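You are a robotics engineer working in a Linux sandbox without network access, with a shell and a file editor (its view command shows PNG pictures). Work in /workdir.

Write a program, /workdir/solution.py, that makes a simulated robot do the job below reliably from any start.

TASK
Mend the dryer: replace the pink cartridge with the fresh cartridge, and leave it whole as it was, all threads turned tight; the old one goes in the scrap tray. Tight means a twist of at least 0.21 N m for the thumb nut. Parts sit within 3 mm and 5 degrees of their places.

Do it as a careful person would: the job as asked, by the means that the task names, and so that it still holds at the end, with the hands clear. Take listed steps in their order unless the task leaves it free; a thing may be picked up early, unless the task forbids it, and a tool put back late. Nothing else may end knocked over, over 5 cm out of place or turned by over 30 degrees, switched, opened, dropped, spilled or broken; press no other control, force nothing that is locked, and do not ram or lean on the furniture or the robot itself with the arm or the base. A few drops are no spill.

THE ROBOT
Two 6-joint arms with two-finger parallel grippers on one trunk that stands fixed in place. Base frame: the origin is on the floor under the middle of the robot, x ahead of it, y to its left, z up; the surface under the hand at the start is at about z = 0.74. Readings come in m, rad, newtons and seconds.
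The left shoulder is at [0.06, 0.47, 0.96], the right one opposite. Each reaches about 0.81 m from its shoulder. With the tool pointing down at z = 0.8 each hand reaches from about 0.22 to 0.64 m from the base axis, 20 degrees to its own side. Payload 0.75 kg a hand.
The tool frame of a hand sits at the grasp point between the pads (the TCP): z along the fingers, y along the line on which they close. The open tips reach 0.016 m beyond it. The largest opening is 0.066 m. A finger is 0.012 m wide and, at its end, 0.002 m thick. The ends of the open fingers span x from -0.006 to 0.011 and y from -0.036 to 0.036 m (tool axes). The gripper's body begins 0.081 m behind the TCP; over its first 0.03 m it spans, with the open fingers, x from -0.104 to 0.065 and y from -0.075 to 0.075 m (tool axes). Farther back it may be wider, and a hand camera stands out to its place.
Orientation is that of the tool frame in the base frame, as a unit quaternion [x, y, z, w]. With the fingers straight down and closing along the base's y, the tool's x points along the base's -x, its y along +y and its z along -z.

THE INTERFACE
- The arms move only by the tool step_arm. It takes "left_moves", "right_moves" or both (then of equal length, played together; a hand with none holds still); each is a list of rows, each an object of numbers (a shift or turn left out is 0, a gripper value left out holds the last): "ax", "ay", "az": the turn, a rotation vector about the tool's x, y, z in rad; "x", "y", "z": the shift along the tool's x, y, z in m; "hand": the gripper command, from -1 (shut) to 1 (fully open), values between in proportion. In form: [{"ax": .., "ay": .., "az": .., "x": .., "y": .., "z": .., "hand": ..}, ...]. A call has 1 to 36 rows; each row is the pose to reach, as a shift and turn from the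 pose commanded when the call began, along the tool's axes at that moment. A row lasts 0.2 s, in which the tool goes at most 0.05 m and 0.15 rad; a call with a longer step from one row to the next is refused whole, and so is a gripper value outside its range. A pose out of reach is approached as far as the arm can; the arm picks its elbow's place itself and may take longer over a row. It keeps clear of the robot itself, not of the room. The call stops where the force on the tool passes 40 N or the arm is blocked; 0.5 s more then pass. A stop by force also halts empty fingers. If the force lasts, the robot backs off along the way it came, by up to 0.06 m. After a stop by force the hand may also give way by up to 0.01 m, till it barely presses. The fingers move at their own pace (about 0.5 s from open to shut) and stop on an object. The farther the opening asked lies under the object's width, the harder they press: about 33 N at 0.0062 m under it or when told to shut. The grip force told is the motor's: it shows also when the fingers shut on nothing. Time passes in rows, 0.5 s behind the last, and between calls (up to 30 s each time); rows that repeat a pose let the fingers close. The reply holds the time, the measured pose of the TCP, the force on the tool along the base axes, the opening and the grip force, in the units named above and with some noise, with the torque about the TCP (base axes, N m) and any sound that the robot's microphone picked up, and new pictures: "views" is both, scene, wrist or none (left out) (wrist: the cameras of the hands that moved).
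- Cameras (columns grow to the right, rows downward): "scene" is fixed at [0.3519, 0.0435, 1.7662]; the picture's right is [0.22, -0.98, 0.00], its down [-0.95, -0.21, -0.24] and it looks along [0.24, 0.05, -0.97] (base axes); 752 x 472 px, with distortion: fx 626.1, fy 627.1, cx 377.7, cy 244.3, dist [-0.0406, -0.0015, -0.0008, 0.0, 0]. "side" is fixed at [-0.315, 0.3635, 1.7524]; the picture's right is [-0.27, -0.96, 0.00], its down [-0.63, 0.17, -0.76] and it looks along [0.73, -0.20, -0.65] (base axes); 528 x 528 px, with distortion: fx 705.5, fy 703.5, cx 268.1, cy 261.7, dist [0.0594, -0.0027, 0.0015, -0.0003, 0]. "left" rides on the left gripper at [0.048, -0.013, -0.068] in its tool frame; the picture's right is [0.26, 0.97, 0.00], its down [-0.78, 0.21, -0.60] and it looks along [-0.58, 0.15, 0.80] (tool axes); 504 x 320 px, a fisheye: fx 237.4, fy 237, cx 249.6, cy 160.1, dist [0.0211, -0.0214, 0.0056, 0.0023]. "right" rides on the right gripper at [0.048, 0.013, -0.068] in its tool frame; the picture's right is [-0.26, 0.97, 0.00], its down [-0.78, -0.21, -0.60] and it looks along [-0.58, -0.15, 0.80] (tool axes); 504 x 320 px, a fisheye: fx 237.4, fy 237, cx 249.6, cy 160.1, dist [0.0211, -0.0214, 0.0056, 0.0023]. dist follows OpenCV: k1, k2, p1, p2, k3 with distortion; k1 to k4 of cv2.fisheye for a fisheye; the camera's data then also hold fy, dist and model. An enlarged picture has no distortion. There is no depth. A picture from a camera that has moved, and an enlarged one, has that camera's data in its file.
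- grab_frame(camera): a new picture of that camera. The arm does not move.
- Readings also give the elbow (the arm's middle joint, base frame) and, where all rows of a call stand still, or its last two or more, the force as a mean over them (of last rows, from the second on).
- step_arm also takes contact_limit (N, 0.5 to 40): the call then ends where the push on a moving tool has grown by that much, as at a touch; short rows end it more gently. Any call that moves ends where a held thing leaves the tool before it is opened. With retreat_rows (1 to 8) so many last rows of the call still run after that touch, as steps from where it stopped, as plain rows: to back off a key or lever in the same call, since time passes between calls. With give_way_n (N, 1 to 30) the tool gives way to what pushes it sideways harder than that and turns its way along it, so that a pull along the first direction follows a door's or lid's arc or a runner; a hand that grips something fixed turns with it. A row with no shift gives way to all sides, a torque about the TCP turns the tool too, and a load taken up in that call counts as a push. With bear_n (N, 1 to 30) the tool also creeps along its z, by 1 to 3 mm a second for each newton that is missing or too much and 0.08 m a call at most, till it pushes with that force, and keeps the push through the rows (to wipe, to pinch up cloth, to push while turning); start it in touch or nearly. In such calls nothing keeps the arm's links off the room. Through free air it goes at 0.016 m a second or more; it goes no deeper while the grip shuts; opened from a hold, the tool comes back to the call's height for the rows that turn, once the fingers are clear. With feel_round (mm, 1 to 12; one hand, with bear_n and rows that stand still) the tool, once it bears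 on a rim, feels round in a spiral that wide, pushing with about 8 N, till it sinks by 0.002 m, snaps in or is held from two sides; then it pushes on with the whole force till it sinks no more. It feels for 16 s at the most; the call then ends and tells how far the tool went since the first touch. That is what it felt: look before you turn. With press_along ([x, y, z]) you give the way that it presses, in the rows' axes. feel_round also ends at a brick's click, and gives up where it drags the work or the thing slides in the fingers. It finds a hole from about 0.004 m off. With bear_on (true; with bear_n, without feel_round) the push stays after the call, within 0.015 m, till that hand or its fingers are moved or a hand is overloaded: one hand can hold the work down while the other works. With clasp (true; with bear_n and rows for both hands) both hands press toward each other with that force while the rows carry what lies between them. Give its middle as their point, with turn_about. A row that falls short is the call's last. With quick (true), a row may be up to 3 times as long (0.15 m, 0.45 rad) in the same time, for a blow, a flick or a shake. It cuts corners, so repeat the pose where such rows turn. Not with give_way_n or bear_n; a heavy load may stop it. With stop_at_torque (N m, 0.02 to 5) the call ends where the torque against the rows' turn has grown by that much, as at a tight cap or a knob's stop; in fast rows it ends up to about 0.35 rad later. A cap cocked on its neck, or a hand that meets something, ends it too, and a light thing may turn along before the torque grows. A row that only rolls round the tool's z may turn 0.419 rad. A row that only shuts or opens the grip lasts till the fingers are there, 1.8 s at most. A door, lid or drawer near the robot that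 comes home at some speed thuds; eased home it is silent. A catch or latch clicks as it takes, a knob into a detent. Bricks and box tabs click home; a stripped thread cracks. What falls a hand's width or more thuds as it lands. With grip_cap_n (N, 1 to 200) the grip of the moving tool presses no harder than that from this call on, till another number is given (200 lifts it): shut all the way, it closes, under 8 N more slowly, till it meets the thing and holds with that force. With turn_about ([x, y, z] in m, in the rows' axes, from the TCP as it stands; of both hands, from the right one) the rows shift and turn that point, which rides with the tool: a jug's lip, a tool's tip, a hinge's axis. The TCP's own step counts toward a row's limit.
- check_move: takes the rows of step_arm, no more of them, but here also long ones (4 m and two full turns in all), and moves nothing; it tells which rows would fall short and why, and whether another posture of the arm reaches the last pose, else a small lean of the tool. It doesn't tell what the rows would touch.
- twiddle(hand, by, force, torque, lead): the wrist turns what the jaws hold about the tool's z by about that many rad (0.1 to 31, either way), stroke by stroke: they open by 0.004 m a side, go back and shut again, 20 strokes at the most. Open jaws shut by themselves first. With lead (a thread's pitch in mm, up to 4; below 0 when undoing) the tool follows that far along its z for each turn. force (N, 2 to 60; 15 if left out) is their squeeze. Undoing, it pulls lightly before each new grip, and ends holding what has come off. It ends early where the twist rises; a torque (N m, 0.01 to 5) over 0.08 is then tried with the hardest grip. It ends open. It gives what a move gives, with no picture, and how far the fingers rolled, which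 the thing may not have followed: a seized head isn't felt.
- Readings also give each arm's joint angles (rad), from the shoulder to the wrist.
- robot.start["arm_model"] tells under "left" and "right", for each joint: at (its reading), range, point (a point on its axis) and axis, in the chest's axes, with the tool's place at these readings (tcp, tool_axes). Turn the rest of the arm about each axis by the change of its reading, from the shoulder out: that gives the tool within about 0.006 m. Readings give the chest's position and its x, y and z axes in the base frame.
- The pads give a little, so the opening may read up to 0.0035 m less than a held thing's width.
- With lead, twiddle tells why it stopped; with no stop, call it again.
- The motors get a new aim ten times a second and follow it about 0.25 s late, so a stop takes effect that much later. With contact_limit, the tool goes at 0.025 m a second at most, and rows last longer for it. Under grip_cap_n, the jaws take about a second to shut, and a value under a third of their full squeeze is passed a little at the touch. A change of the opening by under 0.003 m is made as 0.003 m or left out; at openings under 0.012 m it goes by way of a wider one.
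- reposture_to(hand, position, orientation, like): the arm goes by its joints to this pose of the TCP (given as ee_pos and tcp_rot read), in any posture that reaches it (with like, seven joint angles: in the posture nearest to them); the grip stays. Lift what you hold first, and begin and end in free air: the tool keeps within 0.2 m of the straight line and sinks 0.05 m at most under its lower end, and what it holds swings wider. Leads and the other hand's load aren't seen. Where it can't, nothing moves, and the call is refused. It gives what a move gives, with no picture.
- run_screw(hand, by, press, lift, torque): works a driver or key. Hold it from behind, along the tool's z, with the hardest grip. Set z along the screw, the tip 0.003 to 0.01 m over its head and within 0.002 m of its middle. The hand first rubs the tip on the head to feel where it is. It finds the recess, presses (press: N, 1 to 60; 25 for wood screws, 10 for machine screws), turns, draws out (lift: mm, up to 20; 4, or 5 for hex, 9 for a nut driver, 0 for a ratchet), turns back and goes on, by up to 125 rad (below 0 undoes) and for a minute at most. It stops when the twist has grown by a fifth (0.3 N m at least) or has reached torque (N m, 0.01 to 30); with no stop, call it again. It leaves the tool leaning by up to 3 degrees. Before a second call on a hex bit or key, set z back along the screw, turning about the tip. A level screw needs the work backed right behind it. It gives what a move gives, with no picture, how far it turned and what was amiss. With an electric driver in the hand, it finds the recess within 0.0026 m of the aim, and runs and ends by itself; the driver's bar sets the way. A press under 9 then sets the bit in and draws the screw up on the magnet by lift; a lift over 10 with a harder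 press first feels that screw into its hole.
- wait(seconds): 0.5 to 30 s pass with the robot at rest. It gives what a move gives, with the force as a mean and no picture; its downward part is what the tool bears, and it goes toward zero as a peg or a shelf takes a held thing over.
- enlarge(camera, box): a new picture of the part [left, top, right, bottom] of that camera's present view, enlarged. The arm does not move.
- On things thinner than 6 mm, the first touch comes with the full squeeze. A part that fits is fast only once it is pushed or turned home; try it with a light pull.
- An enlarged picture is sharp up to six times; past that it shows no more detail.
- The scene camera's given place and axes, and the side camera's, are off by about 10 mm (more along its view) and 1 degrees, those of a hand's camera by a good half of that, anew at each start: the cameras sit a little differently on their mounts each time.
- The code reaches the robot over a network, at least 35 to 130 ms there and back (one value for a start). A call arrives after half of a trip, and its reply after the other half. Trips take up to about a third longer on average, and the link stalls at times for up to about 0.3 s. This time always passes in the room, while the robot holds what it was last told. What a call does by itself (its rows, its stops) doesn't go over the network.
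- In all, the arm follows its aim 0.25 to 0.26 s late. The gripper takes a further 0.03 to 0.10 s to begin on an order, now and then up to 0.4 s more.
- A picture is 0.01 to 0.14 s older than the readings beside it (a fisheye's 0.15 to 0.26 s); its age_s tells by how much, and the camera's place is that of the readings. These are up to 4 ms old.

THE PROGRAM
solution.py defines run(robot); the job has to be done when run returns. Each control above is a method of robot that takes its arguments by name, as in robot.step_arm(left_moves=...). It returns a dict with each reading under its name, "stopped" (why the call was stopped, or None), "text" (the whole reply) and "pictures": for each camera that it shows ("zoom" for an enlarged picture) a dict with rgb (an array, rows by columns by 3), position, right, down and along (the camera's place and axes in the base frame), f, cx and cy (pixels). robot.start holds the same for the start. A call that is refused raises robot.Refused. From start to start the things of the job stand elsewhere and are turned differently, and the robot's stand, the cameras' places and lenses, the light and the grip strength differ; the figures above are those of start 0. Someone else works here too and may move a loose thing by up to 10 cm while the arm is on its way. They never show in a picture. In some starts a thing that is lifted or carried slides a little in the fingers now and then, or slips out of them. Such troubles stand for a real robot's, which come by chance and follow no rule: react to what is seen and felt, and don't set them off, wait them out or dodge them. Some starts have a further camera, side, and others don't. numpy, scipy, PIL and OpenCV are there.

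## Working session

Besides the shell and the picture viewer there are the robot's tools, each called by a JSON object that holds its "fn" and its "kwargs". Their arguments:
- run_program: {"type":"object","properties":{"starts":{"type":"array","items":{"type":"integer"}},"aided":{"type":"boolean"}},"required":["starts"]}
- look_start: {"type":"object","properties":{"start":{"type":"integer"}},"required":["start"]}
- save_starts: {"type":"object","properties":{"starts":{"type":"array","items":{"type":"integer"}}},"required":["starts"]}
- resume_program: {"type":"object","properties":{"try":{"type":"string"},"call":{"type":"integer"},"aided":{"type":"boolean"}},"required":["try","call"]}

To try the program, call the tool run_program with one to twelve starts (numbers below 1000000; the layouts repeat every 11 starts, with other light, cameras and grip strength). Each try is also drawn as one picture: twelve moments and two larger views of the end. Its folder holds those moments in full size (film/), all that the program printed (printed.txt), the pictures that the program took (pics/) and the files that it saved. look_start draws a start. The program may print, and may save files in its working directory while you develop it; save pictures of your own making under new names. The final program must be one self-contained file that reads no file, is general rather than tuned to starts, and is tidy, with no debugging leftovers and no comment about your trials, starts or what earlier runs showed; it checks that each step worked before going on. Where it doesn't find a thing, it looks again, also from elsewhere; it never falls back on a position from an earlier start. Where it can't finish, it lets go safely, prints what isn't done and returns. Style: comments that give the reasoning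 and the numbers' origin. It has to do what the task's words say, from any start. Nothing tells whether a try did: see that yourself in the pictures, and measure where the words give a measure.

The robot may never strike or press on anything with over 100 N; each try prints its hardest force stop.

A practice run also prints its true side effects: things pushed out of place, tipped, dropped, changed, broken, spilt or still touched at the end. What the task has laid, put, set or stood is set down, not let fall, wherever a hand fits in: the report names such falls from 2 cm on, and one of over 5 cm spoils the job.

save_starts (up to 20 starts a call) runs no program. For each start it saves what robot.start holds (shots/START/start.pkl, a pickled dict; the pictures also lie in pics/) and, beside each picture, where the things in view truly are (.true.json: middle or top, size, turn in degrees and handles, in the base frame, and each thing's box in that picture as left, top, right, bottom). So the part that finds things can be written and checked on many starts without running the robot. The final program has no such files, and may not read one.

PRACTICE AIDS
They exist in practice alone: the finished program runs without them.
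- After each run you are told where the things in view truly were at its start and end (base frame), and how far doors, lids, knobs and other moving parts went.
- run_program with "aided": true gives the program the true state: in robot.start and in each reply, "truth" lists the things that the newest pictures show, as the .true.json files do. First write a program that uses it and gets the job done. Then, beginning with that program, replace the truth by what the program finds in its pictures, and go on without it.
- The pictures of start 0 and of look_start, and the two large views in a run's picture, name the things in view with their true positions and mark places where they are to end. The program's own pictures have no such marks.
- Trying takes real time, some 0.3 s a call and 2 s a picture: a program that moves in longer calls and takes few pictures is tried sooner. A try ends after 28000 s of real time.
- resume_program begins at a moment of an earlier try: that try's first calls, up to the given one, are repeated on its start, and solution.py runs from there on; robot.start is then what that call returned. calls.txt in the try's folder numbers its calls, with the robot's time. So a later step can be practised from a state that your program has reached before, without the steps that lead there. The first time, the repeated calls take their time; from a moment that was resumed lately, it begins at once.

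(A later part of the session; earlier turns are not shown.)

```bash
cd /workdir && sed -n 1,290p src/g_job.py
```

```text
# ---------------------------------------------------------------- finding things

class Finder(Bench):
    """Keeps the bench's picture of the world true."""

    def __init__(self, robot):
        super().__init__(Hand(robot, "left"), Hand(robot, "right"))
        self.robot = robot
        self.scene = View(robot.start["pictures"]["scene"]).pose

    def overview(self):
        height, width = self.robot.start["pictures"]["scene"]["rgb"].shape[:2]
        return View(self.robot.enlarge(camera="scene", box=[0, 0, width, height])["pictures"]["zoom"], self.scene)

    def vantages(self):
        """The table from one place after another: the scene camera first, then the hands from high up."""
        for hand in self.hands:
            self.hover(hand)
        yield "scene", Survey(self.overview())
        for hand, heading in ((self.left, -0.2), (self.left, -0.8), (self.right, 0.9), (self.left, 0.3), (self.right, 0.5)):
            self.hover(self.left if hand is self.right else self.right)
            self.hover(hand, heading, 0.38)
            view = hand.look(0.6, 0.3)
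            view.pose = hand.camera
            yield hand.side, Survey(view)

    def close_up(self, camera, pose, point):
        """The 0.18 m around a point, enlarged.  A hand's fisheye maps angles, the scene camera tangents."""
        lens = self.robot.start["pictures"][camera]
        ray = apply(inv(pose), point)
        scale = 1 / ray[2] if camera == "scene" else np.arctan2(norm(ray[:2]), ray[2]) / norm(ray[:2])
        half, size = lens["f"] * 0.09 / norm(ray), np.array(lens["rgb"].shape[1::-1])
        middle = np.clip((lens["cx"], lens["cy"]) + lens["f"] * scale * ray[:2], half, size - half)
        box = [int(v) for v in (*(middle - half), *(middle + half))]
        return View(self.robot.enlarge(camera=camera, box=box)["pictures"]["zoom"], pose)

    def whole_dryer(self):
        return (BASE[:3] + [lathe([(28, 24), (28, 114)])]
                + [piece.raised(part.seat) for part in (self.lid, self.nut) for piece in part.upper])

    def find_tray(self, top):
        tray = top.find(TRAY, top.islands(top.yellow, 0.06, 0.02, 1), np.arange(8) * np.pi / 8)
        self.tray = self.tray if tray is None else tray

    def look_round(self):
        """Finds dryer, fresh cartridge, tray and leaflet."""
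        for _, top in self.vantages():
            self.survey = self.survey or top
            if self.dryer is None:
                navy = (top.blue > 0.12) & (top.light < -0.45) & (top.red < 0.08)
                self.dryer = top.find(self.whole_dryer(), top.islands(navy, 0.05, 0.024), np.arange(8) * np.pi / 8)
            if self.dryer is not None and self.fresh.pose is None:
                blue = (top.blue > 0.3) & (top.red < -0.1) & (norm(top.grid - self.dryer[:2, 3], axis=2) > 0.065)
                self.fresh.pose = top.find(CARTRIDGE, top.islands(blue, 0.02, 0.04))
            if self.tray is None:
                self.find_tray(top)
            if self.fresh.pose is not None and self.tray is not None:
                break
        else:
            raise Trouble("the dryer, the fresh cartridge or the tray is not to be seen")
        self.leaflet = self.survey.leaflet(self.dryer[:3, 3])
        for part in (self.nut, self.lid, self.jacket, self.pink):
            part.pose, part.on_rod, part.doubt = self.seat(part).pose, True, ON_THE_ROD

    def meet_dryer(self):
        """Finds the dryer with the hand camera.  It is bolted down, so it is the landmark from now on."""
        hand = self.left
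        hand.find_eye()
        out = self.dryer[:3, 3] - hand.chain.shoulder
        doubt = spread(0.02, 0.02, 0.0005, 0.001, 0.001, 0.04)
        for swivel, height in ((0, 0.22), (0.8, 0.24), (-0.8, 0.24)):
            axes = tool_axes(np.arctan2(out[1], out[0]) + swivel)
            self.travel(hand, frame(axes, self.dryer[:3, 3] + height * UP + 0.04 * axes[:, 0]))
            view = hand.look(0.55, 0.1)
            # From far off the square base looks the same after a quarter turn.
            found = max((hand.sight(view, self.whole_dryer(), self.dryer @ standing(np.zeros(3), yaw), doubt,
                                    tries=24, reach=60) for yaw in (0, np.pi / 2)), key=lambda s: s.score)
            if found.score > SEEN:
                break
        else:
            raise Trouble("the hand camera does not find the dryer")
        # Once the dryer is the landmark, all that is left unsure is what the picture leaves open.
        hand.believe(found._replace(doubt=spread(0.001, 0.001, 0.001, 0.005, 0.005, 0.005)))
        offset = (found.pose - self.dryer)[:3, 3] * (1, 1, 0)
        self.scene = self.survey.view.pose = moved(self.scene, offset)
        self.survey, self.tray = Survey(self.survey.view), moved(self.tray, offset)
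        yaw = np.arctan2(found.pose[1, 0], found.pose[0, 0])
        # Half a turn changes only the side of the nozzles, and there the table is not bare.
        self.dryer = min((standing(found.pose[:3, 3], yaw + half) for half in (0, np.pi)),
                         key=lambda pose: sum(self.survey.room_at(apply(pose, np.array([x, 0.065, 0])))
                                              for x in (-0.022, 0.022)))
        self.leaflet = self.survey.leaflet(self.dryer[:3, 3])
        for part in self.parts:
            part.pose = self.seat(part).pose if part.on_rod else moved(part.pose, offset)

    def sight_dryer(self, hand, view):
        mounted = [(part.pose, part.hull) for part in self.parts if part.on_rod and part is not hand.part]
        found = hand.sight(view, BASE, self.dryer, np.zeros((6, 6)), mounted)
        if found.score > SEEN:
            hand.believe(found)
        return found.score > SEEN

    def sight_part(self, hand, part):
        """Looks for a part where it should be, and takes the news."""
        view = hand.look()
        if part.on_rod:
            self.sight_dryer(hand, view)
        others = [(other.pose, other.hull) for other in self.parts
                  if other is not part and not (other.on_rod and part.on_rod)]
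        # The small black nut shows its tilt too poorly to correct the hand by.
        found = hand.sight(view, part.shape(), part.pose, part.own_doubt(part.pose, part.doubt), others,
                           tells_tilt=part is not self.nut or part.doubt is LEANING)
        if found.score < SEEN:
            part.refuted.append(part.pose)
            raise Trouble(f"the {part.name} is not where it was")
        hand.believe(found)
        part.pose, part.doubt = found.pose, ON_THE_ROD if part.on_rod else SEEN_CLOSE
        part.refuted.clear()

    def sight_hold(self, hand, view):
        """Measures how the part sits in the fingers: the pads centre it, but it can slide and swing between them."""
        for play in (1, 3):
            about_pads = carry_over(inv(hand.hold) @ frame(None, (0, 0, 0.013)))
            doubt = spread(0.002 * play, 0.0007, 0.003 * play, 0.015, 0.06 * play, 0.01)
            doubt = about_pads @ doubt @ about_pads.T + spread(0, 0, 0, 0, 0, 0.4)
            fit = match(view, hand.part.shape(), inv(hand.eye) @ hand.hold, doubt, hand.in_the_way()[:1],
                        tries=16 * play)
            if fit.score > SEEN + 0.07 * (play == 1):
                hand.hold = hand.eye @ fit.pose
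                return True
        return False

    # ---- a part that has slipped or has been moved

    def search(self, part):
        """Tries every way the part can lie on each spot that has changed since the start."""
        for camera, top in self.vantages():
            if camera == "scene":
                self.find_tray(top)
            spots = top.islands(top.changes(self.survey), part.radius, part.height / 2, 8, apart=False)
            spots.sort(key=lambda spot: norm(spot - part.middle()))
            seat = self.seat(part).pose @ frame(None, UP * 0.005 * (part is self.nut))
            guesses = [[seat]] if self.next_on_rod(part) else []
            guesses += [[part.resting(spot, tilt, heading) for tilt in part.rests
                         for heading in np.arange(1 if np.sin(tilt) < 0.1 else 12 if part.either_end else 24) * np.pi / 12]
                        for spot in spots]
            best = (SEEN, None, False)
            for poses in guesses:
                view = self.close_up(camera, top.view.pose, part.middle(poses[0]))
                best = max([best] + [(*self.try_pose(view, part, pose, pose is seat), pose is seat) for pose in poses],
                           key=lambda option: option[0])
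                if best[0] > 0.5:
                    break
            if best[1] is not None:
                part.on_rod, part.lost = best[2], False
                part.pose, part.doubt = (seat, ON_THE_ROD) if part.on_rod else self.borne(part, best[1], top.view.pose)
                return
        raise Trouble(f"the {part.name} is nowhere to be seen")

    def next_on_rod(self, part):
        below = {self.nut: [self.lid], self.lid: [self.jacket], self.jacket: [self.pink, self.fresh]}.get(part)
        return any(other.on_rod for other in below) if below else not any(other.on_rod for other in self.parts)

    def try_pose(self, view, part, pose, on_rod):
        """How well a part fits the picture near a pose, and where."""
        to_camera, sideways = inv(view.pose), 0.003 if on_rod else 0.02
        doubt = part.own_doubt(pose, spread(sideways, sideways, 0.012, 0.03, 0.03, 0.15))
        blockers = [] if on_rod else [(to_camera @ where, shape) for where, shape in self.things(part, tray=False)]
        reach = int(view.f * sideways / norm((to_camera @ pose)[:3, 3]))
        fit = match(view, part.shape(pose), to_camera @ pose, doubt, blockers, tries=0, reach=reach)
        pose, score = view.pose @ fit.pose, fit.score
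        score -= 0.1 * sum(norm(part.middle(pose) - part.middle(wrong)) < 0.015 and abs(pose[:3, 2] @ wrong[:3, 2]) > 0.9
                           for wrong in part.refuted)
        if part.upper is CARTRIDGE:  # the two differ only in colour: blue has 1.5 times its red and more
            red, _, blue = sample(view.rgb, view.project(apply(fit.pose, np.linspace(0.01, 0.07, 20)[None, :, None] * UP)))[0].T
            score *= (np.percentile((blue + 5) / (red + 5), 80) > 1.4) == (part is self.fresh)
        return score, pose

    def borne(self, part, pose, camera):
        """From afar the distance is unsure, so the part is slid along the line of sight until it rests
        on the table or on what stands there.  Gives its pose and doubt."""
        middle, things = part.middle(pose), self.things(part, tray=False)
        ray = camera[:3, 3] - middle
        tilt = min(part.rests, key=lambda rest: abs(rest - angle_between(pose[:3, 2], UP)))
        pose = part.resting(middle, tilt, np.arctan2(pose[1, 2], pose[0, 2]))
        pose = moved(pose, middle - part.middle(pose))
        for height in np.arange(0, 0.04, 0.004):
            pose = moved(pose, ray / ray[2] * (TABLE_Z + height - apply(pose, part.skin)[:, 2].min()))
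            gap = self.clearance(apply(pose, part.skin), things)
            if gap > -0.005:
                break
        return pose, LEANING if gap < 0.004 else SEEN_FROM_AFAR


# ---------------------------------------------------------------- the job

class Job(Finder):
    PITCH = 0.00125  # the rod is an M8
    TIGHT = 0.33     # N m beyond friction: 0.21 is asked, and the gears may swallow a quarter
    ROLL = 2.7       # a stroke goes from -ROLL to ROLL of the wrist's 3.05

    # ---- picking up

    def approach(self, part, grip):
        """Brings the open hand before a part and looks at it.  Gives the tool's pose for the grip,
        or None if the part lies so differently that a new plan is called for."""
        hand, part.pose = grip.hand, grip.source.pose
        self.hover(self.right if hand is self.left else self.left)
        if not hand.eye_known:
            hand.find_eye()
        grasp = self.posture(hand, part, grip.hold, grip.source).tool
        hand.open(self.opening(part))
        self.travel(hand, backed(grasp, self.standoff(part) + 2 * np.sqrt(part.doubt[0, 0])))
        self.sight_part(hand, part)
        shift = norm(part.middle() - part.middle(grip.source.pose))
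        if shift < 0.015 and angle_between(part.pose[:3, 2], grip.source.pose[:3, 2]) < 0.15:
            return carried(grasp, grip.source.pose, part.pose)
        return None

    def pick(self, part, grip):
        """Takes a part and lifts it clear; False if that needs a new plan."""
        hand, grasp = grip.hand, self.approach(part, grip)
        if grasp is None:
            return False
        near = backed(grasp, self.standoff(part) - 0.012)
        hand.line(near)
        hand.settle(near, within=0.0015)
        hand.line(grasp)
        before = part.pose
        self.sight_part(hand, part)
        hand.settle(carried(grasp, before, part.pose), within=0.0005 if part is self.nut else 0.001)
        if part is self.nut and part.on_rod:
            self.unscrew(hand)
        else:
            self.pinch(hand, part)
        part.on_rod = False
        self.raise_part(hand, grip.source)
        return True

    def pinch(self, hand, part):
        hold = inv(hand.pose) @ part.pose
        hand.shut()
        if not -0.005 < hand.gap - part.width < 0.002:  # the pads give by up to 3.5 mm
            raise Trouble(f"the fingers did not close on the {part.name}")
        hold[1, 3] -= apply(hold, UP * part.grip)[1]
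        hand.part, hand.hold = part, hold

    def raise_part(self, hand, place):
        foot = place.pose[:3, 3] + UP * self.lift(hand.part, place)
        for _ in range(3):
            rest = foot - (hand.pose @ hand.hold)[:3, 3]
            if rest[2] < 0.004:
                break
            hand.line(moved(hand.pose, rest if place.kind == "rod" else UP * rest[2]), 0.008)
            self.sight_hold(hand, hand.look())

    # ---- putting down

    def lower(self, hand, goal, stride):
        """Goes straight down to the goal, unless something bears the part first.  The force reading
        is swamped by friction, so a touch shows as the hand staying behind, about 1.5 N per mm."""
        push = 0.0
        while (height := hand.pose[2, 3] - goal[2, 3]) > 0.001:
            step = np.clip(height, 0.0015, stride)
            hand.line(moved(goal, UP * (height - step - push)), 0.005, pressing=push > 0)
            short = step - (height - hand.pose[2, 3] + goal[2, 3])
            push = push + short if short > 0.4 * step else 0.0
            if push > 0.004:
                return False
        return True

    def let_go(self, hand):
        part = hand.part
        opening = self.opening(part)
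        hand.relax()
        part.pose = hand.pose @ hand.hold
        hand.open(opening)
        hand.line(backed(hand.pose, self.standoff(part)))

    def tray_has_moved(self):
        """Whether the scene camera sees more than 4 square cm of yellow off the tray's place."""
        top = Survey(self.overview())
        around = apply(inv(self.tray), np.dstack([top.grid, np.zeros(top.CELLS)]))[..., :2]
        off = (abs(around) > 0.095).any(2) & (norm(around, axis=2) < 0.2) & ~self.survey.yellow
        return (top.yellow & off).sum() * top.CELL**2 > 0.0004

    def set_down(self, hand, place):
        part = hand.part
        posture = self.posture(hand, part, hand.hold, place)
        if not posture:
```

```bash
cd /workdir && sed -n 290,545p src/g_job.py
```

```text
        if not posture:
            raise Trouble(f"the {part.name} sits too crooked in the fingers for its place")
        self.travel(hand, moved(posture.tool, UP * self.lift(part, place)))
        if place.kind == "tray" and self.tray_has_moved():
            raise Trouble("the tray has been moved")
        before = posture.tool @ hand.hold
        self.sight_hold(hand, hand.look())
        tool = carried(posture.tool, posture.tool @ hand.hold, before)
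        hand.line(moved(tool, UP * self.lift(part, place)))
        if not self.lower(hand, moved(tool, UP * 0.012), 0.006):
            raise Trouble(f"something is in the way of the {part.name}")
        if self.lower(hand, moved(tool, -UP * 0.02), 0.0025):
            raise Trouble(f"nothing bears the {part.name}")
        self.let_go(hand)
        if place.kind == "fallen":
            part.lost = True
        else:
            part.pose, part.doubt = standing(np.r_[part.pose[:2, 3], place.pose[2, 3]]), SEEN_CLOSE
            self.sight_part(hand, part)

    # ---- onto the rod

    def over_rod(self, hand, tool, height):
        """The tool pose, turned as little as may be, that holds the part upright on the rod's axis."""
        return carried(tool, tool @ hand.hold, moved(self.dryer, UP * height))

    def on_dryer(self, pose):
        """How far off the rod's axis a part's foot is, and how high."""
        foot = pose[:3, 3] - self.dryer[:3, 3]
        return norm(foot[:2]), foot[2]

    def sight_both(self, hand):
        """The pose of the held part, from a look at it and at the dryer."""
        view = hand.look()
        if not (self.sight_hold(hand, view) and self.sight_dryer(hand, view)):
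            raise Trouble(f"the {hand.part.name} and the dryer are not to be seen together")
        return hand.pose @ hand.hold

    def line_up(self, hand, tool, shift):
        """Brings the part's foot just over the rod, looking until the camera has nothing more to correct."""
        for _ in range(4):
            tool = self.over_rod(hand, tool, ROD_TOP + 0.004)
            hand.line(moved(tool, shift))
            hand.settle(moved(tool, shift), hand.hold[:3, 3], 0.0004)
            if self.on_dryer(moved(self.sight_both(hand), -shift))[0] < 0.0006:
                break
        return tool

    def thread_on(self, hand):
        """Gets the part's hole over the rod's tip.  Each miss is followed by an aim 1 mm to another side."""
        part = hand.part
        posture = self.posture(hand, part, hand.hold, self.seat(part))
        if not posture:
            raise Trouble(f"the {part.name} sits too crooked in the fingers for the rod")
        # From beside the rod the camera sees the rod's tip, which the part hides later.
        tool = self.over_rod(hand, posture.tool, self.OVER_ROD)
        self.travel(hand, moved(tool, tool[:3, :2] @ (-0.005, -0.045 * np.sign(hand.eye[1, 3]))))
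        self.sight_both(hand)
        for attempt in range(7):
            hand.line(self.over_rod(hand, tool, self.OVER_ROD))
            if part is self.nut:
                hand.check_hold(self.wind_to(hand, self.ROLL))
                tool = hand.pose
            shift = 0.001 * (attempt > 0) * np.array([np.cos(attempt * 2.1), np.sin(attempt * 2.1), 0])
            tool = self.line_up(hand, tool, shift)
            if self.lower(hand, moved(self.over_rod(hand, tool, ROD_TOP - 0.011), shift), 0.002):
                if part is self.nut:
                    raise Trouble("the nut passes the rod by")
                return tool
            if part is self.nut and self.on_tip(self.sight_both(hand)):
                return tool
        raise Trouble(f"the {part.name} does not go onto the rod")

    def on_tip(self, nut):
        """The nut slides 4.4 mm down the rod before the thread takes it."""
        aside, height = self.on_dryer(nut)
        return aside < 0.0015 and height < ROD_TOP - 0.0025

    def mount(self, hand):
        part = hand.part
        tool = self.thread_on(hand)
        if part is not self.nut:
            self.slide_home(hand, tool)
        elif norm(hand.hold[:2, 3]) < 0.0012:  # off the wrist's axis, it is turned only after a new grip
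            hand.check_hold(self.wind_to(hand, -self.ROLL, 0.25))
        self.let_go(hand)
        part.on_rod, part.doubt = True, ON_THE_ROD
        part.pose = carried(part.pose, part.pose, moved(self.dryer, UP * self.on_dryer(part.pose)[1]))

    def slide_home(self, hand, tool):
        """Lowers the part onto its seat; where it hangs on a rim, it is tried 1.2 mm to another side."""
        part = hand.part
        for attempt in range(5):
            shift = 0.0012 * (attempt > 0) * np.array([np.cos(attempt * 1.6), np.sin(attempt * 1.6), 0])
            home = moved(self.over_rod(hand, tool, part.seat), shift)
            if attempt:
                hand.line(moved(home, UP * (hand.pose[2, 3] - home[2, 3] + 0.004)))
            if self.lower(hand, moved(home, UP * 0.011), 0.008):
                hand.settle(moved(home, UP * 0.011), hand.hold[:3, 3])
                self.lower(hand, moved(home, -UP * 0.008), 0.002)
            self.sight_hold(hand, hand.look())
            if self.on_dryer(hand.pose @ hand.hold)[1] < part.seat + 0.0025:
                return
        if self.on_dryer(hand.pose @ hand.hold)[1] > part.seat + 0.012:
            raise Trouble(f"the {part.name} sticks on the rod")

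    def secure(self, part):
        """Checks a part on the rod against the task's 3 mm and 5 degrees, and tightens the nut."""
        grip = next(self.grips(part, self.place_of(part), True), None)
        if not grip or self.approach(part, grip) is None:
            return False
        if part is self.nut:
            return self.on_tip(part.pose) and self.tighten(grip.hand)
        aside, height = self.on_dryer(part.pose)
        return aside < 0.003 and abs(height - part.seat) < 0.003 and angle_between(part.pose[:3, 2], UP) < 0.07

    # ---- the thread

    def wind_to(self, hand, roll, stride=0.4, **options):
        return hand.roll(hand.joints[5] - roll, stride, **options)

    def centre_on_nut(self, hand, height):
        """Sets the open hand upright on the rod's axis, with the nut's foot at this height."""
        tool = frame(swing(hand.pose[:3, 2], -UP) @ hand.pose[:3, :3])
        hand.settle(moved(tool, self.dryer[:3, 3] + UP * (height + nominal_hold(self.nut, 0)[2, 3])))
        self.nut.pose = moved(self.dryer, UP * height)

    def comes_away(self, hand):
        """Pulls with 7 mm of the arm's spring.  On the thread the nut gives 0.4 mm at most."""
        start = hand.pose
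        hand.line(moved(start, UP * 0.007))
        if hand.pose[2, 3] - start[2, 3] > 0.002:
            return True
        hand.relax()
        return False

    def unscrew(self, hand):
        height = self.on_dryer(self.nut.pose)[1]
        for _ in range(14):  # it takes six turns, or seven strokes
            hand.open(self.nut.width + 0.012)
            hand.check_hold(self.wind_to(hand, -self.ROLL))
            self.centre_on_nut(hand, height)
            self.pinch(hand, self.nut)
            hand.check_hold(self.wind_to(hand, self.ROLL))
            if self.comes_away(hand):
                return
            height = min(height + self.PITCH * self.ROLL / np.pi, ROD_TOP - 0.002)
        raise Trouble("the nut does not come off")

    def regrip_nut(self, hand):
        """Winds the open hand back for a new stroke.  Tells the wrist's friction, read as it ran free."""
        hand.open(self.nut.width + 0.012)
        hand.check_hold(self.wind_to(hand, self.ROLL))
        friction = abs(hand.torque[2])
        self.sight_part(hand, self.nut)
        self.centre_on_nut(hand, self.on_dryer(self.nut.pose)[1])
        self.pinch(hand, self.nut)
        return friction

    def tighten(self, hand):
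        """Runs the nut down until the twist rises, then on in small steps; tells whether it is tight
        on its seat.  The seat gives 0.3 N m a radian.  Near 0.4 N m the fingers ride over the nut's
        corners; then they take a new grip."""
        frictions, best = [], 0.0
        for stroke in range(12):
            frictions.append(self.regrip_nut(hand))
            above = self.on_dryer(self.nut.pose)[1] - self.nut.seat
            if above > 0.005:  # not yet a turn on the thread
                if stroke > 3:
                    break
                self.lower(hand, moved(hand.pose, -UP * 0.01), 0.002)
            stopped = self.wind_to(hand, -self.ROLL, 0.25, stop_at_torque=0.2)
            hand.relax()
            if stopped and above < 0.0025:
                break
        for _ in range(5 if stopped and above < 0.0025 else 0):
            frictions.append(self.regrip_nut(hand))
            twists, gap = [0.0], hand.gap
            while best < self.TIGHT and len(twists) < 40 and hand.gap > gap - 0.0012 and twists[-1] > max(twists) - 0.1:
                hand.check_hold(hand.roll(0.07))
                twists.append(hand.torque[2] - np.median(frictions))
                best = max(best, np.mean(twists[-2:]))  # a single reading is 0.02 N m unsure
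            if best >= self.TIGHT:
                break
        hand.open(self.opening(self.nut))
        hand.line(backed(hand.pose, self.standoff(self.nut)))
        self.twist = best
        return best > 0.27

    # ---- the whole

    def carry(self, leg):
        if leg.place.kind == "rod":
            self.mount(leg.grip.hand)
        else:
            self.set_down(leg.grip.hand, leg.place)

    def get_clear(self, hand, part):
        """After a mishap: stands down what the hand still carries, or opens it and takes it up."""
        for _ in range(3):
            try:
                if hand.part and not part.on_rod:
                    held = hand.pose @ hand.hold
                    self.raise_part(hand, Place("rod" if self.on_dryer(held)[0] < 0.03 else "table", held))
                    self.carry(self.aside(part, [Grip(0, hand, 0, hand.hold, None)]))
                elif hand.pose[2, 3] < hand.chain.shoulder[2] + 0.07:
                    hand.open(max(hand.gap, self.opening(part)))
                    hand.line(moved(hand.pose, UP * 0.04))
                return
            except Trouble as trouble:
                print(f"While getting clear: {trouble}")
        if hand.part:
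            self.lower(hand, moved(hand.pose, UP * (TABLE_Z - hand.pose[2, 3])), 0.004)
            self.let_go(hand)

    def bring(self, part, goal):
        """Gets a part onto the "table", into the "tray" or onto the "rod", whatever happens on the way."""
        for _ in range(14):
            if part.lost:
                self.search(part)
            try:
                if self.place_of(part).kind == goal and (goal != "rod" or self.secure(part)):
                    return
                leg = self.plan(part, goal)
                if self.pick(part, leg.grip):
                    self.carry(leg)
            except Trouble as trouble:
                print(f"Trying again: {trouble}")
                for hand in self.hands:
                    self.get_clear(hand, part)
                part.lost, part.on_rod = True, False
        raise Trouble(f"the {part.name} would not go to the {goal}")

    def work(self):
        self.look_round()
        self.meet_dryer()
        for part in (self.nut, self.lid, self.jacket):
            self.bring(part, "table")
        self.bring(self.pink, "tray")
        for part in (self.fresh, self.jacket, self.lid, self.nut):
            self.bring(part, "rod")
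        self.pink.lost = True  # a last look, since someone else works here too
        self.bring(self.pink, "tray")
        for hand in self.hands:
            self.hover(hand)


def run(robot):
    job = Job(robot)
    try:
        job.work()
    except Trouble as trouble:
        print("Not done:", trouble)
```

```bash
cd /workdir && cat src/f_plan.py src/e_room.py
```

```text
# ---------------------------------------------------------------- choosing grips, places and paths

def tool_axes(heading, lean=0.0):
    """Fingers down and leaning toward the heading, the camera on the other side."""
    return turn(UP * heading) @ turn([0, np.pi - lean, 0])


def backed(tool, distance):
    return moved(tool, -distance * tool[:3, 2])


def nominal_hold(part, lean):
    """A part's pose in the tool frame when it is pinched in the middle of the finger tips.
    The nut is held on the tool's axis instead, so that the wrist alone can turn it."""
    pinch = (0 if part.upper is NUT else 0.003, 0, 0.013)
    return frame(None, pinch) @ inv(frame(tool_axes(0, lean), UP * part.grip))


def gripper_points(hand, gap):
    """Points all over fingers, camera and body (as the robot's description gives it), in the tool frame."""
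    points = [finger.points[:4] * (1 - share) + finger.points[4:] * share
              for finger in fingers(gap, whole=True) for share in np.linspace(0, 1, 6)]
    points.append(hand.eye[:3, 3] + np.array(list(itertools.product((-0.013, 0.013), repeat=3))))
    body = np.array(list(itertools.product(np.linspace(-0.104, 0.065, 10), np.linspace(-0.075, 0.075, 9),
                                           (-0.081, -0.105, -0.13))))
    outer = (body == body.min(0))[:, :2].any(1) | (body == body.max(0)).any(1)
    return np.vstack(points + [body[outer]])


Place = namedtuple("Place", "kind pose")  # kind: "rod", "tray", "table", or "fallen" for all else
Posture = namedtuple("Posture", "cost tool")
Grip = namedtuple("Grip", "cost hand lean hold source")
Leg = namedtuple("Leg", "cost grip place")


class Bench:
    """What stands where, and how the hands can get at it."""

    TRUNK = [block((-300, 200), (-600, 600), (700, 930))]  # the plate that the shoulders stand on
    OVER_ROD = ROD_TOP + 0.012  # a part's foot passes this high, so that a small slide does not snag it

    def __init__(self, left, right):
        self.left, self.right = self.hands = left, right
        self.nut = Part("nut", NUT, 0.1355, (0, 90, 180), [(0.006, 0.0315), (0.0095, 0.0315)], NUT_UNDERSIDE)
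        self.lid = Part("lid", LID, 0.108, (0, 136, 180), [(0.02, 0.028), (0.01, 0.058)], LID_UNDERSIDE)
        self.jacket = Part("jacket", JACKET, 0.024, (0, 90), [(0.068, 0.056)])
        self.pink = Part("pink cartridge", CARTRIDGE, 0.031, (0, 90), [(0.054, 0.04)])
        self.fresh = Part("fresh cartridge", CARTRIDGE, 0.031, (0, 90), [(0.054, 0.04)])
        self.parts = [self.nut, self.lid, self.jacket, self.pink, self.fresh]
        self.survey = self.dryer = self.tray = None
        self.leaflet = []

    def seat(self, part):
        return Place("rod", moved(self.dryer, UP * part.seat))

    def place_of(self, part):
        if part.on_rod:
            return Place("rod", part.pose)
        if (abs(apply(inv(self.tray), part.middle())[:2]) < (0.06, 0.055)).all():
            return Place("tray", part.pose)
        stands = part.pose[2, 2] > 0.99 and part.pose[2, 3] < TABLE_Z + 0.008
        return Place("table" if stands else "fallen", part.pose)

    def things(self, but=None, dryer=True, tray=True):
        """The (pose, solid shape) of all that stands about, but for one part and what the hands hold."""
        found = [(part.pose, part.hull) for part in self.parts if part.pose is not None and not part.lost
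                 and part not in (but, self.left.part, self.right.part) and (dryer or not part.on_rod)]
        if dryer and self.dryer is not None:
            found.append((self.dryer, DRYER_HULL))
        if tray and self.tray is not None:
            found.append((self.tray, TRAY))
        return found + [(np.eye(4), self.leaflet), (np.eye(4), self.TRUNK)]

    @staticmethod
    def clearance(points, things):
        gaps = [piece.distance(apply(inv(pose), points)).min() for pose, shape in things for piece in shape]
        return min(gaps, default=1.0)

    # ---- postures

    def joints_for(self, hand, tool):
        """The joints for a tool pose, with the elbow up and the wrist not flipped."""
        out = tool[:3, 3] - 0.2 * tool[:3, 2] - hand.chain.shoulder  # the wrist is 0.2 m behind the TCP
        waist = -np.arctan2(out[1], out[0])
        pitch = np.clip(angle_between(tool[:3, 2], out * (1, 1, 0)) - 0.4, 0.5, 1.6)
        joints = np.array([waist, 0.6, 1.3, 0.0, pitch, 0.0])
        unrolled = hand.chain.pose(joints)
        rest = swing(tool[:3, 2], unrolled[:3, 2]) @ tool[:3, :3]
        joints[5] = np.clip(-turn_vector(unrolled[:3, :3].T @ rest)[2], -3, 3)
        return hand.joints_for(tool, joints)

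    def strain(self, hand, tool):
        """How awkward a tool pose is: a nearly straight elbow or wrist, a twisted forearm, a long roll."""
        if norm(tool[:3, 3] - 0.2 * tool[:3, 2] - hand.chain.shoulder) > 0.61:  # upper arm and forearm
            return np.inf
        joints = self.joints_for(hand, tool)
        miss = untwist(inv(tool) @ hand.pose_at(joints))
        _, _, elbow, forearm, wrist, roll = joints
        if norm(miss[:3]) > 0.002 or norm(miss[3:]) > 0.02 or wrist < 0.25 or abs(forearm) > 1.7 or abs(roll) > 2.9:
            return np.inf
        return 3 * max(0, 0.75 - elbow) + 3 * max(0, 0.5 - wrist) + 0.2 * abs(forearm) + 0.15 * abs(roll)

    def opening(self, part):
        return min(0.066, part.width + 0.026)

    def standoff(self, part):
        """How far back along the tool the finger tips are 20 mm clear of a part."""
        return 0.023 + (part.height - part.grip if part.pose[2, 2] > 0.9 else part.radius + 0.01)

    def lift(self, part, place):
        """How far a part rises to be clear of its place."""
        if place.kind == "rod":
            return self.dryer[2, 3] + self.OVER_ROD - place.pose[2, 3]
        return 0.05 if place.kind == "tray" else 0.018

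    def posture(self, hand, part, hold, place):
        """The best way round for a hand to hold a part at a place, or None."""
        axis, foot = place.pose[:3, 2], place.pose[:3, 3]
        across = np.cross(UP, foot - hand.chain.shoulder if abs(axis[2]) > 0.9 else axis)
        across = np.cross(axis, np.cross(across, axis))
        across /= norm(across)
        start = frame(np.column_stack([np.cross(across, axis), across, axis]), foot)
        pads = hold[1, :2]
        things = self.things(part, dryer=place.kind != "rod", tray=place.kind != "tray")
        points = gripper_points(hand, self.opening(part))
        floor = min(TABLE_Z, apply(place.pose, part.skin)[:, 2].min())
        best = Posture(np.inf, None)
        for spin in np.radians(sorted(range(-165, 181, 15), key=abs)):
            tool = start @ frame(turn(UP * (spin + np.arctan2(pads[0], pads[1])))) @ inv(hold)
            if tool[2, 2] > -0.45 or abs(tool[2, 1]) > 0.3:  # from above, and with the pads upright
                continue
            poses = [tool, moved(tool, UP * self.lift(part, place)), backed(tool, self.standoff(part))]
            cost = self.strain(hand, tool)
            if cost >= best.cost:
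                continue
            gap = self.clearance(np.vstack([apply(pose, points) for pose in poses]), things)
            if gap < 0.004 or apply(tool, points)[:, 2].min() < floor + 0.001:
                continue
            cost = max(cost, *(self.strain(hand, pose) for pose in poses[1:])) + 50 * max(0, 0.03 - gap) + 5 * (gap < 0.008)
            if cost < best.cost:
                best = Posture(cost, tool)
            if best.cost < 0.15 * abs(spin):  # no farther roll can do better
                break
        return None if best.tool is None else best

    # ---- who takes a part where

    def grips(self, part, source, for_rod):
        """The ways to take a part from a place, the straighter ones first.  On the rod the tool stays
        nearly upright, or its camera would not see the dryer.  A part that lies over is taken aslant,
        so that a swing of the hand from one side to the other rights it."""
        sources = [source]
        if source.kind == "rod" or for_rod:
            leans = [0] if part is self.nut else [0, 5, 10]
        elif source.pose[2, 2] > 0.99:
            leans = [0, 15, 25, 35, 45, 55]
        else:
            leans = [sign * lean for lean in (0, 20, 35, 42, 48, 55, 90, 105, 122, 130) for sign in (1, -1)][1:]
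            if part.either_end:
                sources.append(Place(source.kind, source.pose @ twist([0, 0, part.height, np.pi, 0, 0])))
        for lean, hand, source in itertools.product(np.radians(leans), self.hands, sources):
            hold = nominal_hold(part, lean)
            if take := self.posture(hand, part, hold, source):
                yield Grip(take.cost + 1.5 * abs(lean) + 0.3 * (hand is self.right), hand, lean, hold, source)

    def leg(self, part, grips, targets):
        """The best way to carry a part to one of the targets in one go, or None."""
        best = None
        for grip in grips:
            if best and best.cost <= 1.5 * abs(grip.lean):
                break
            for rank, target in enumerate(targets):
                price = grip.cost + 0.1 * rank
                give = (not best or price < best.cost) and self.posture(grip.hand, part, grip.hold, target)
                if give and (not best or price + give.cost < best.cost):
                    best = Leg(price + give.cost, grip, target)
        return best

    def direct(self, part, source, targets):
        return self.leg(part, self.grips(part, source, targets[0].kind == "rod"), targets)

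    def tray_places(self):
        """The middle, and a spot toward each shoulder that leaves a cartridge 15 mm to the walls."""
        spots = [np.zeros(3)]
        for hand in (self.left, self.right):
            toward = apply(inv(self.tray), hand.chain.shoulder) * (1, 1, 0)
            spots.append(toward / abs(toward).max() * 0.02)
        return [Place("tray", standing(apply(self.tray, spot) + UP * TRAY_FLOOR)) for spot in spots]

    def free_spots(self, part):
        """Spots of bare table with their price, the handiest first and each 30 mm from those before."""
        spots = np.array([(x, y, TABLE_Z) for x in np.arange(0.26, 0.8, 0.02) for y in np.arange(-0.5, 0.8, 0.02)])

        def apart(position):
            return norm((spots - position)[:, :2], axis=1)

        room = np.array([self.survey.room_at(spot) for spot in spots])
        nearest = np.min([apart(pose[:3, 3]) - 0.05 * (shape is TRAY) for pose, shape in self.things(part)[:-2]], 0)
        target = self.targets(part)[0]
        cost = apart(part.middle()) + apart(target.pose[:3, 3])
        cost += 8 * (0.13 - nearest).clip(0) + 4 * (0.08 - room).clip(0) + 6 * (0.35 - spots[:, 0]).clip(0)
        if target.kind == "rod" and part is not self.fresh:  # keep out of the cartridges' way
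            cost += sum(2 * (0.25 - apart(busy[:3, 3])).clip(0) for busy in (self.tray, self.fresh.pose))
        if target.kind == "rod" or part.on_rod:  # upright, a hand gets 0.59 m from its shoulder
            cost[np.minimum(*(apart(hand.chain.shoulder) for hand in self.hands)) > 0.58] = np.inf
        cost[(nearest < 0.085) | (room < part.radius + 0.025)] = np.inf
        while np.isfinite(cost).any():
            spot, price = spots[cost.argmin()], cost.min()
            cost[apart(spot) < 0.03] = np.inf
            yield spot, price

    def stopover(self, part, grips):
        """A leg to a spot of bare table from which the part can go on to where it belongs, or None."""
        found = []
        for spot, price in itertools.islice(self.free_spots(part), 60):
            place = Place("table", standing(spot))
            there = self.leg(part, grips, [place])
            if there and (onward := self.direct(part, place, self.targets(part))):
                found.append(there._replace(cost=there.cost + onward.cost + 4 * price))
            if len(found) == 3:
                break
        return min(found, key=lambda leg: leg.cost, default=None)

    def tumble(self, part, grips):
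        """A leg that turns a fallen part as far as one swing of the hand can, or None.  It is laid on its
        side in a way that suits the next grip; the lid, from 72 degrees on, tips upright by itself."""
        tilt = np.radians(72 if part is self.lid else 90)
        for spot, _ in itertools.islice(self.free_spots(part), 12):
            for heading in np.arange(8) * np.pi / 4:
                place = Place("fallen", part.resting(spot, tilt, heading))
                there = self.leg(part, grips, [place])
                if there and (part is self.lid or self.direct(part, place, [Place("table", standing(spot))])):
                    return there
        return None

    def targets(self, part):
        return self.tray_places() if part is self.pink else [self.seat(part)]

    def aside(self, part, grips):
        """A leg that ends on the table."""
        leg = self.stopover(part, grips) or part.pose[2, 2] < 0.5 and self.tumble(part, grips)
        if not leg:
            raise Trouble(f"no hand can take the {part.name} where it has to go")
        return leg

    def plan(self, part, goal):
        """The next leg of a part's way to the "table", the "tray" or the "rod"."""
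        source = self.place_of(part)
        return (goal != "table" and self.direct(part, source, self.targets(part))
                or self.aside(part, list(self.grips(part, source, False))))

    # ---- paths

    def travel(self, hand, goal):
        """Takes the hand to a pose by the lowest path that keeps 15 mm from everything."""
        hand.error = hand.nearest_fix(self.joints_for(hand, goal))[0]
        end, start = self.joints_for(hand, goal), hand.pose
        points = gripper_points(hand, hand.gap)
        if hand.part:
            points = np.vstack([points, apply(hand.hold, hand.part.skin[::3])])
        things = self.things()

        def room(path):
            swept = np.vstack([apply(hand.pose_at(joints), points) for joints in path])
            return min(self.clearance(swept, things), swept[:, 2].min() - TABLE_Z + 0.005)

        def by_joints(a, b):
            count = int(max(abs(b - a).sum() / 0.1, abs(b - a)[:3].sum() * 0.7 / 0.025)) + 1
            return list(np.linspace(a, b, count + 1)[1:])

        wanted = min(0.015, room([hand.joints]) - 0.002, room([end]) - 0.002)
        sideways = np.cross(UP, goal[:3, 3] - start[:3, 3])
        sideways /= max(norm(sideways), 1e-6)
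        best = (-1.0, None)
        for rise, detour in itertools.product((0, 0.025, 0.05, 0.09, 0.13, 0.18), (0, 0.07, -0.07, 0.14, -0.14)):
            height = max(start[2, 3], goal[2, 3]) + rise
            up = [hand.joints] + hand.straight(hand.joints, moved(start, UP * (height - start[2, 3])), 0.02)
            down = ([end] + hand.straight(end, moved(goal, UP * (height - goal[2, 3])), 0.02))[::-1]
            middle = (up[-1] + down[0]) / 2
            if detour:
                middle = hand.joints_for(moved(hand.pose_at(middle), detour * sideways), middle)
            corners = up + [middle] + down
            path = [joints for a, b in zip(corners, corners[1:]) for joints in by_joints(a, b)]
            best = max(best, (room(path), path), key=lambda option: option[0])
            if best[0] >= wanted:
                break
        if best[0] < min(wanted, 0.004):
            raise Trouble(f"there is no clear path for the {hand.side} hand")
        hand.follow(hand.thinned(best[1]))

    def hover(self, hand, heading=0.5, reach=0.3):
        """Takes the hand above the leaflet's top.  As it stands, this parks it close to its shoulder and
        swung to the left: that takes the left hand off the work and the right one away from the wall."""
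        position = hand.chain.shoulder + (reach * np.cos(heading), reach * np.sin(heading), 0.11)
        if norm(hand.pose[:3, 3] - position) > 0.04:
            self.travel(hand, frame(tool_axes(heading), position))


# ---------------------------------------------------------------- the table from above

class Survey:
    """A picture from above, laid flat on the table in cells of 2.5 mm."""

    CELL, CORNER, CELLS = 0.0025, np.array([0.15, -0.6]), (400, 640)

    def __init__(self, view):
        self.view = view
        self.grid = self.CORNER + self.CELL * np.dstack(np.indices(self.CELLS))
        pixels = view.project(apply(inv(view.pose), np.dstack([self.grid, np.full(self.CELLS, TABLE_Z)])))
        self.seen = ((pixels > 1) & (pixels < view.size - 2)).all(2)
        red, green, blue = np.log(sample(cv2.GaussianBlur(view.rgb, (0, 0), 0.8), pixels) + 8).transpose(2, 0, 1)
        # Colours are taken as ratios to the table's, which fills most of the space
        # in front of the robot; that takes out the light and the camera's cast.
        colour = np.dstack([red - green, blue - green, green])
        ahead = self.seen & (abs(self.grid - (0.5, 0.15)) < (0.2, 0.3)).all(2)
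        self.colour = colour - np.median(colour[ahead if ahead.any() else self.seen], 0)
        self.red, self.blue, self.light = self.colour.transpose(2, 0, 1)
        self.yellow = self.seen & (self.blue < -0.5)
        # Glare makes the table as white as paper, but it has no edges.  So the bare table
        # is every smooth patch that on the whole has the table's colour.
        smooth = cv2.GaussianBlur(colour * (2, 2, 1), (0, 0), 1.0)
        steep = norm(np.dstack(np.gradient(smooth, axis=(0, 1))), axis=2)
        count, patches = cv2.connectedComponents(((steep < 0.04) & self.seen).astype(np.uint8), connectivity=4)
        self.bare = np.zeros(self.CELLS, bool)
        for label in np.flatnonzero(np.bincount(patches.ravel(), minlength=count)[1:] > 400) + 1:
            patch = patches == label
            if abs(np.median(self.red[patch])) < 0.09 and abs(np.median(self.blue[patch])) < 0.12:
                self.bare |= patch & (self.blue > -0.25) & (self.light > -1.0)
        self.room = cv2.distanceTransform(self.bare.astype(np.uint8), cv2.DIST_L2, 5) * self.CELL

    def share(self, mask, inner, outer):
        """For each cell, the share of the ring around it that the mask covers."""
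        reach = int(outer / self.CELL)
        radius = norm(np.indices((2 * reach + 1,) * 2) - reach, axis=0) * self.CELL
        ring = ((radius >= inner) & (radius <= outer)).astype(np.float32)
        return cv2.filter2D(mask.astype(np.float32), -1, ring / ring.sum())

    def changes(self, earlier):
        """Where the picture differs from an earlier one by more than grain and soft shadows do."""
        step = cv2.GaussianBlur((self.colour - earlier.colour) * (1, 1, 0.4), (0, 0), 1.0)
        return (norm(step, axis=2) > 0.1) & earlier.seen

    def islands(self, mask, radius, height, count=3, apart=True):
        """The best places for a patch of the mask, as foot points of things that show it at this height.
        If apart, it must have bare table around it, unlike the drawings on the leaflet."""
        mask = mask & self.seen
        merit = self.share(mask, 0, radius) - self.share(mask, radius + 0.02, radius + 0.045)
        merit *= self.share(self.bare, radius + 0.025, radius + 0.05)**2 if apart else 0.1
        places = []
        while len(places) < count and merit.max() > 0.01:
            spot = self.grid[np.unravel_index(merit.argmax(), self.CELLS)]
            merit[norm(self.grid - spot, axis=2) < radius + 0.02] = 0
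            eye = self.view.pose[:3, 3]
            places.append(np.r_[spot + (eye[:2] - spot) * height / (eye[2] - TABLE_Z), TABLE_Z])
        return places

    def find(self, shape, places, yaws=(0.0,)):
        """The pose at one of the places in which the shape fits the picture best, or None."""
        to_camera, doubt = inv(self.view.pose), spread(0.015, 0.015, 0.002, 0.01, 0.01, 0.2)
        fits = [match(self.view, shape, to_camera @ standing(place, yaw), doubt, tries=0, reach=12)
                for place in places for yaw in yaws]
        best = max(fits, key=lambda fit: fit.score, default=None)
        if best is None or best.score < 0.2:
            return None
        pose = self.view.pose @ best.pose
        return standing(np.r_[pose[:2, 3], TABLE_Z], np.arctan2(pose[1, 0], pose[0, 0]))

    def leaflet(self, dryer):
        """A wedge that holds the leaflet, the nearest large white sheet: it rises from its foot
        by 0.27 m over 0.19 m.  An empty list if there is none."""
        white = self.seen & ~self.bare & (self.light > -0.3) & (self.red > 0.07) & (self.blue > -0.15)
        sheet = cv2.morphologyEx(white.astype(np.uint8), cv2.MORPH_OPEN, np.ones((5, 5), np.uint8))
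        sheet = cv2.morphologyEx(sheet, cv2.MORPH_CLOSE, np.ones((5, 5), np.uint8))
        edges = []
        for contour in cv2.findContours(sheet, cv2.RETR_EXTERNAL, cv2.CHAIN_APPROX_SIMPLE)[0]:
            if cv2.contourArea(contour) * self.CELL**2 < 0.02:
                continue
            filled = cv2.fillPoly(np.zeros_like(sheet), [contour], 1)
            core = cv2.erode(filled, np.ones((13, 13), np.uint8))  # drops the lid where it seems to touch
            cells = np.argwhere(filled & cv2.dilate(core, np.ones((15, 15), np.uint8))).astype(np.int32)
            if len(cells):
                corners = self.CORNER + self.CELL * cv2.approxPolyDP(cv2.convexHull(cells), 8, True)[:, 0]
                edges += [(a, b) for a, b in zip(corners, np.roll(corners, -1, 0)) if norm(a - b) > 0.15]
        if not edges:
            return []
        a, b = min(edges, key=lambda edge: norm(np.linspace(*edge, 20) - dryer[:2], axis=1).min())
        along = np.r_[b - a, 0] / norm(b - a)
        back = np.cross(UP, along) * np.sign(np.cross(UP, along)[:2] @ (a - dryer[:2]))
        ends = np.r_[a, TABLE_Z] - 0.01 * along, np.r_[b, TABLE_Z] + 0.01 * along
        return [Piece([1000 * (end + depth * back + height * UP) for end in ends
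                       for depth, height in ((0, 0), (0.19, 0.27), (0.25, 0.27), (0.25, 0))])]

    def room_at(self, position):
        """How far the table is bare all round this place."""
        cell = np.round((position[:2] - self.CORNER) / self.CELL).astype(int)
        return self.room[tuple(cell)] if ((cell >= 0) & (cell < self.CELLS)).all() else 0.0
```

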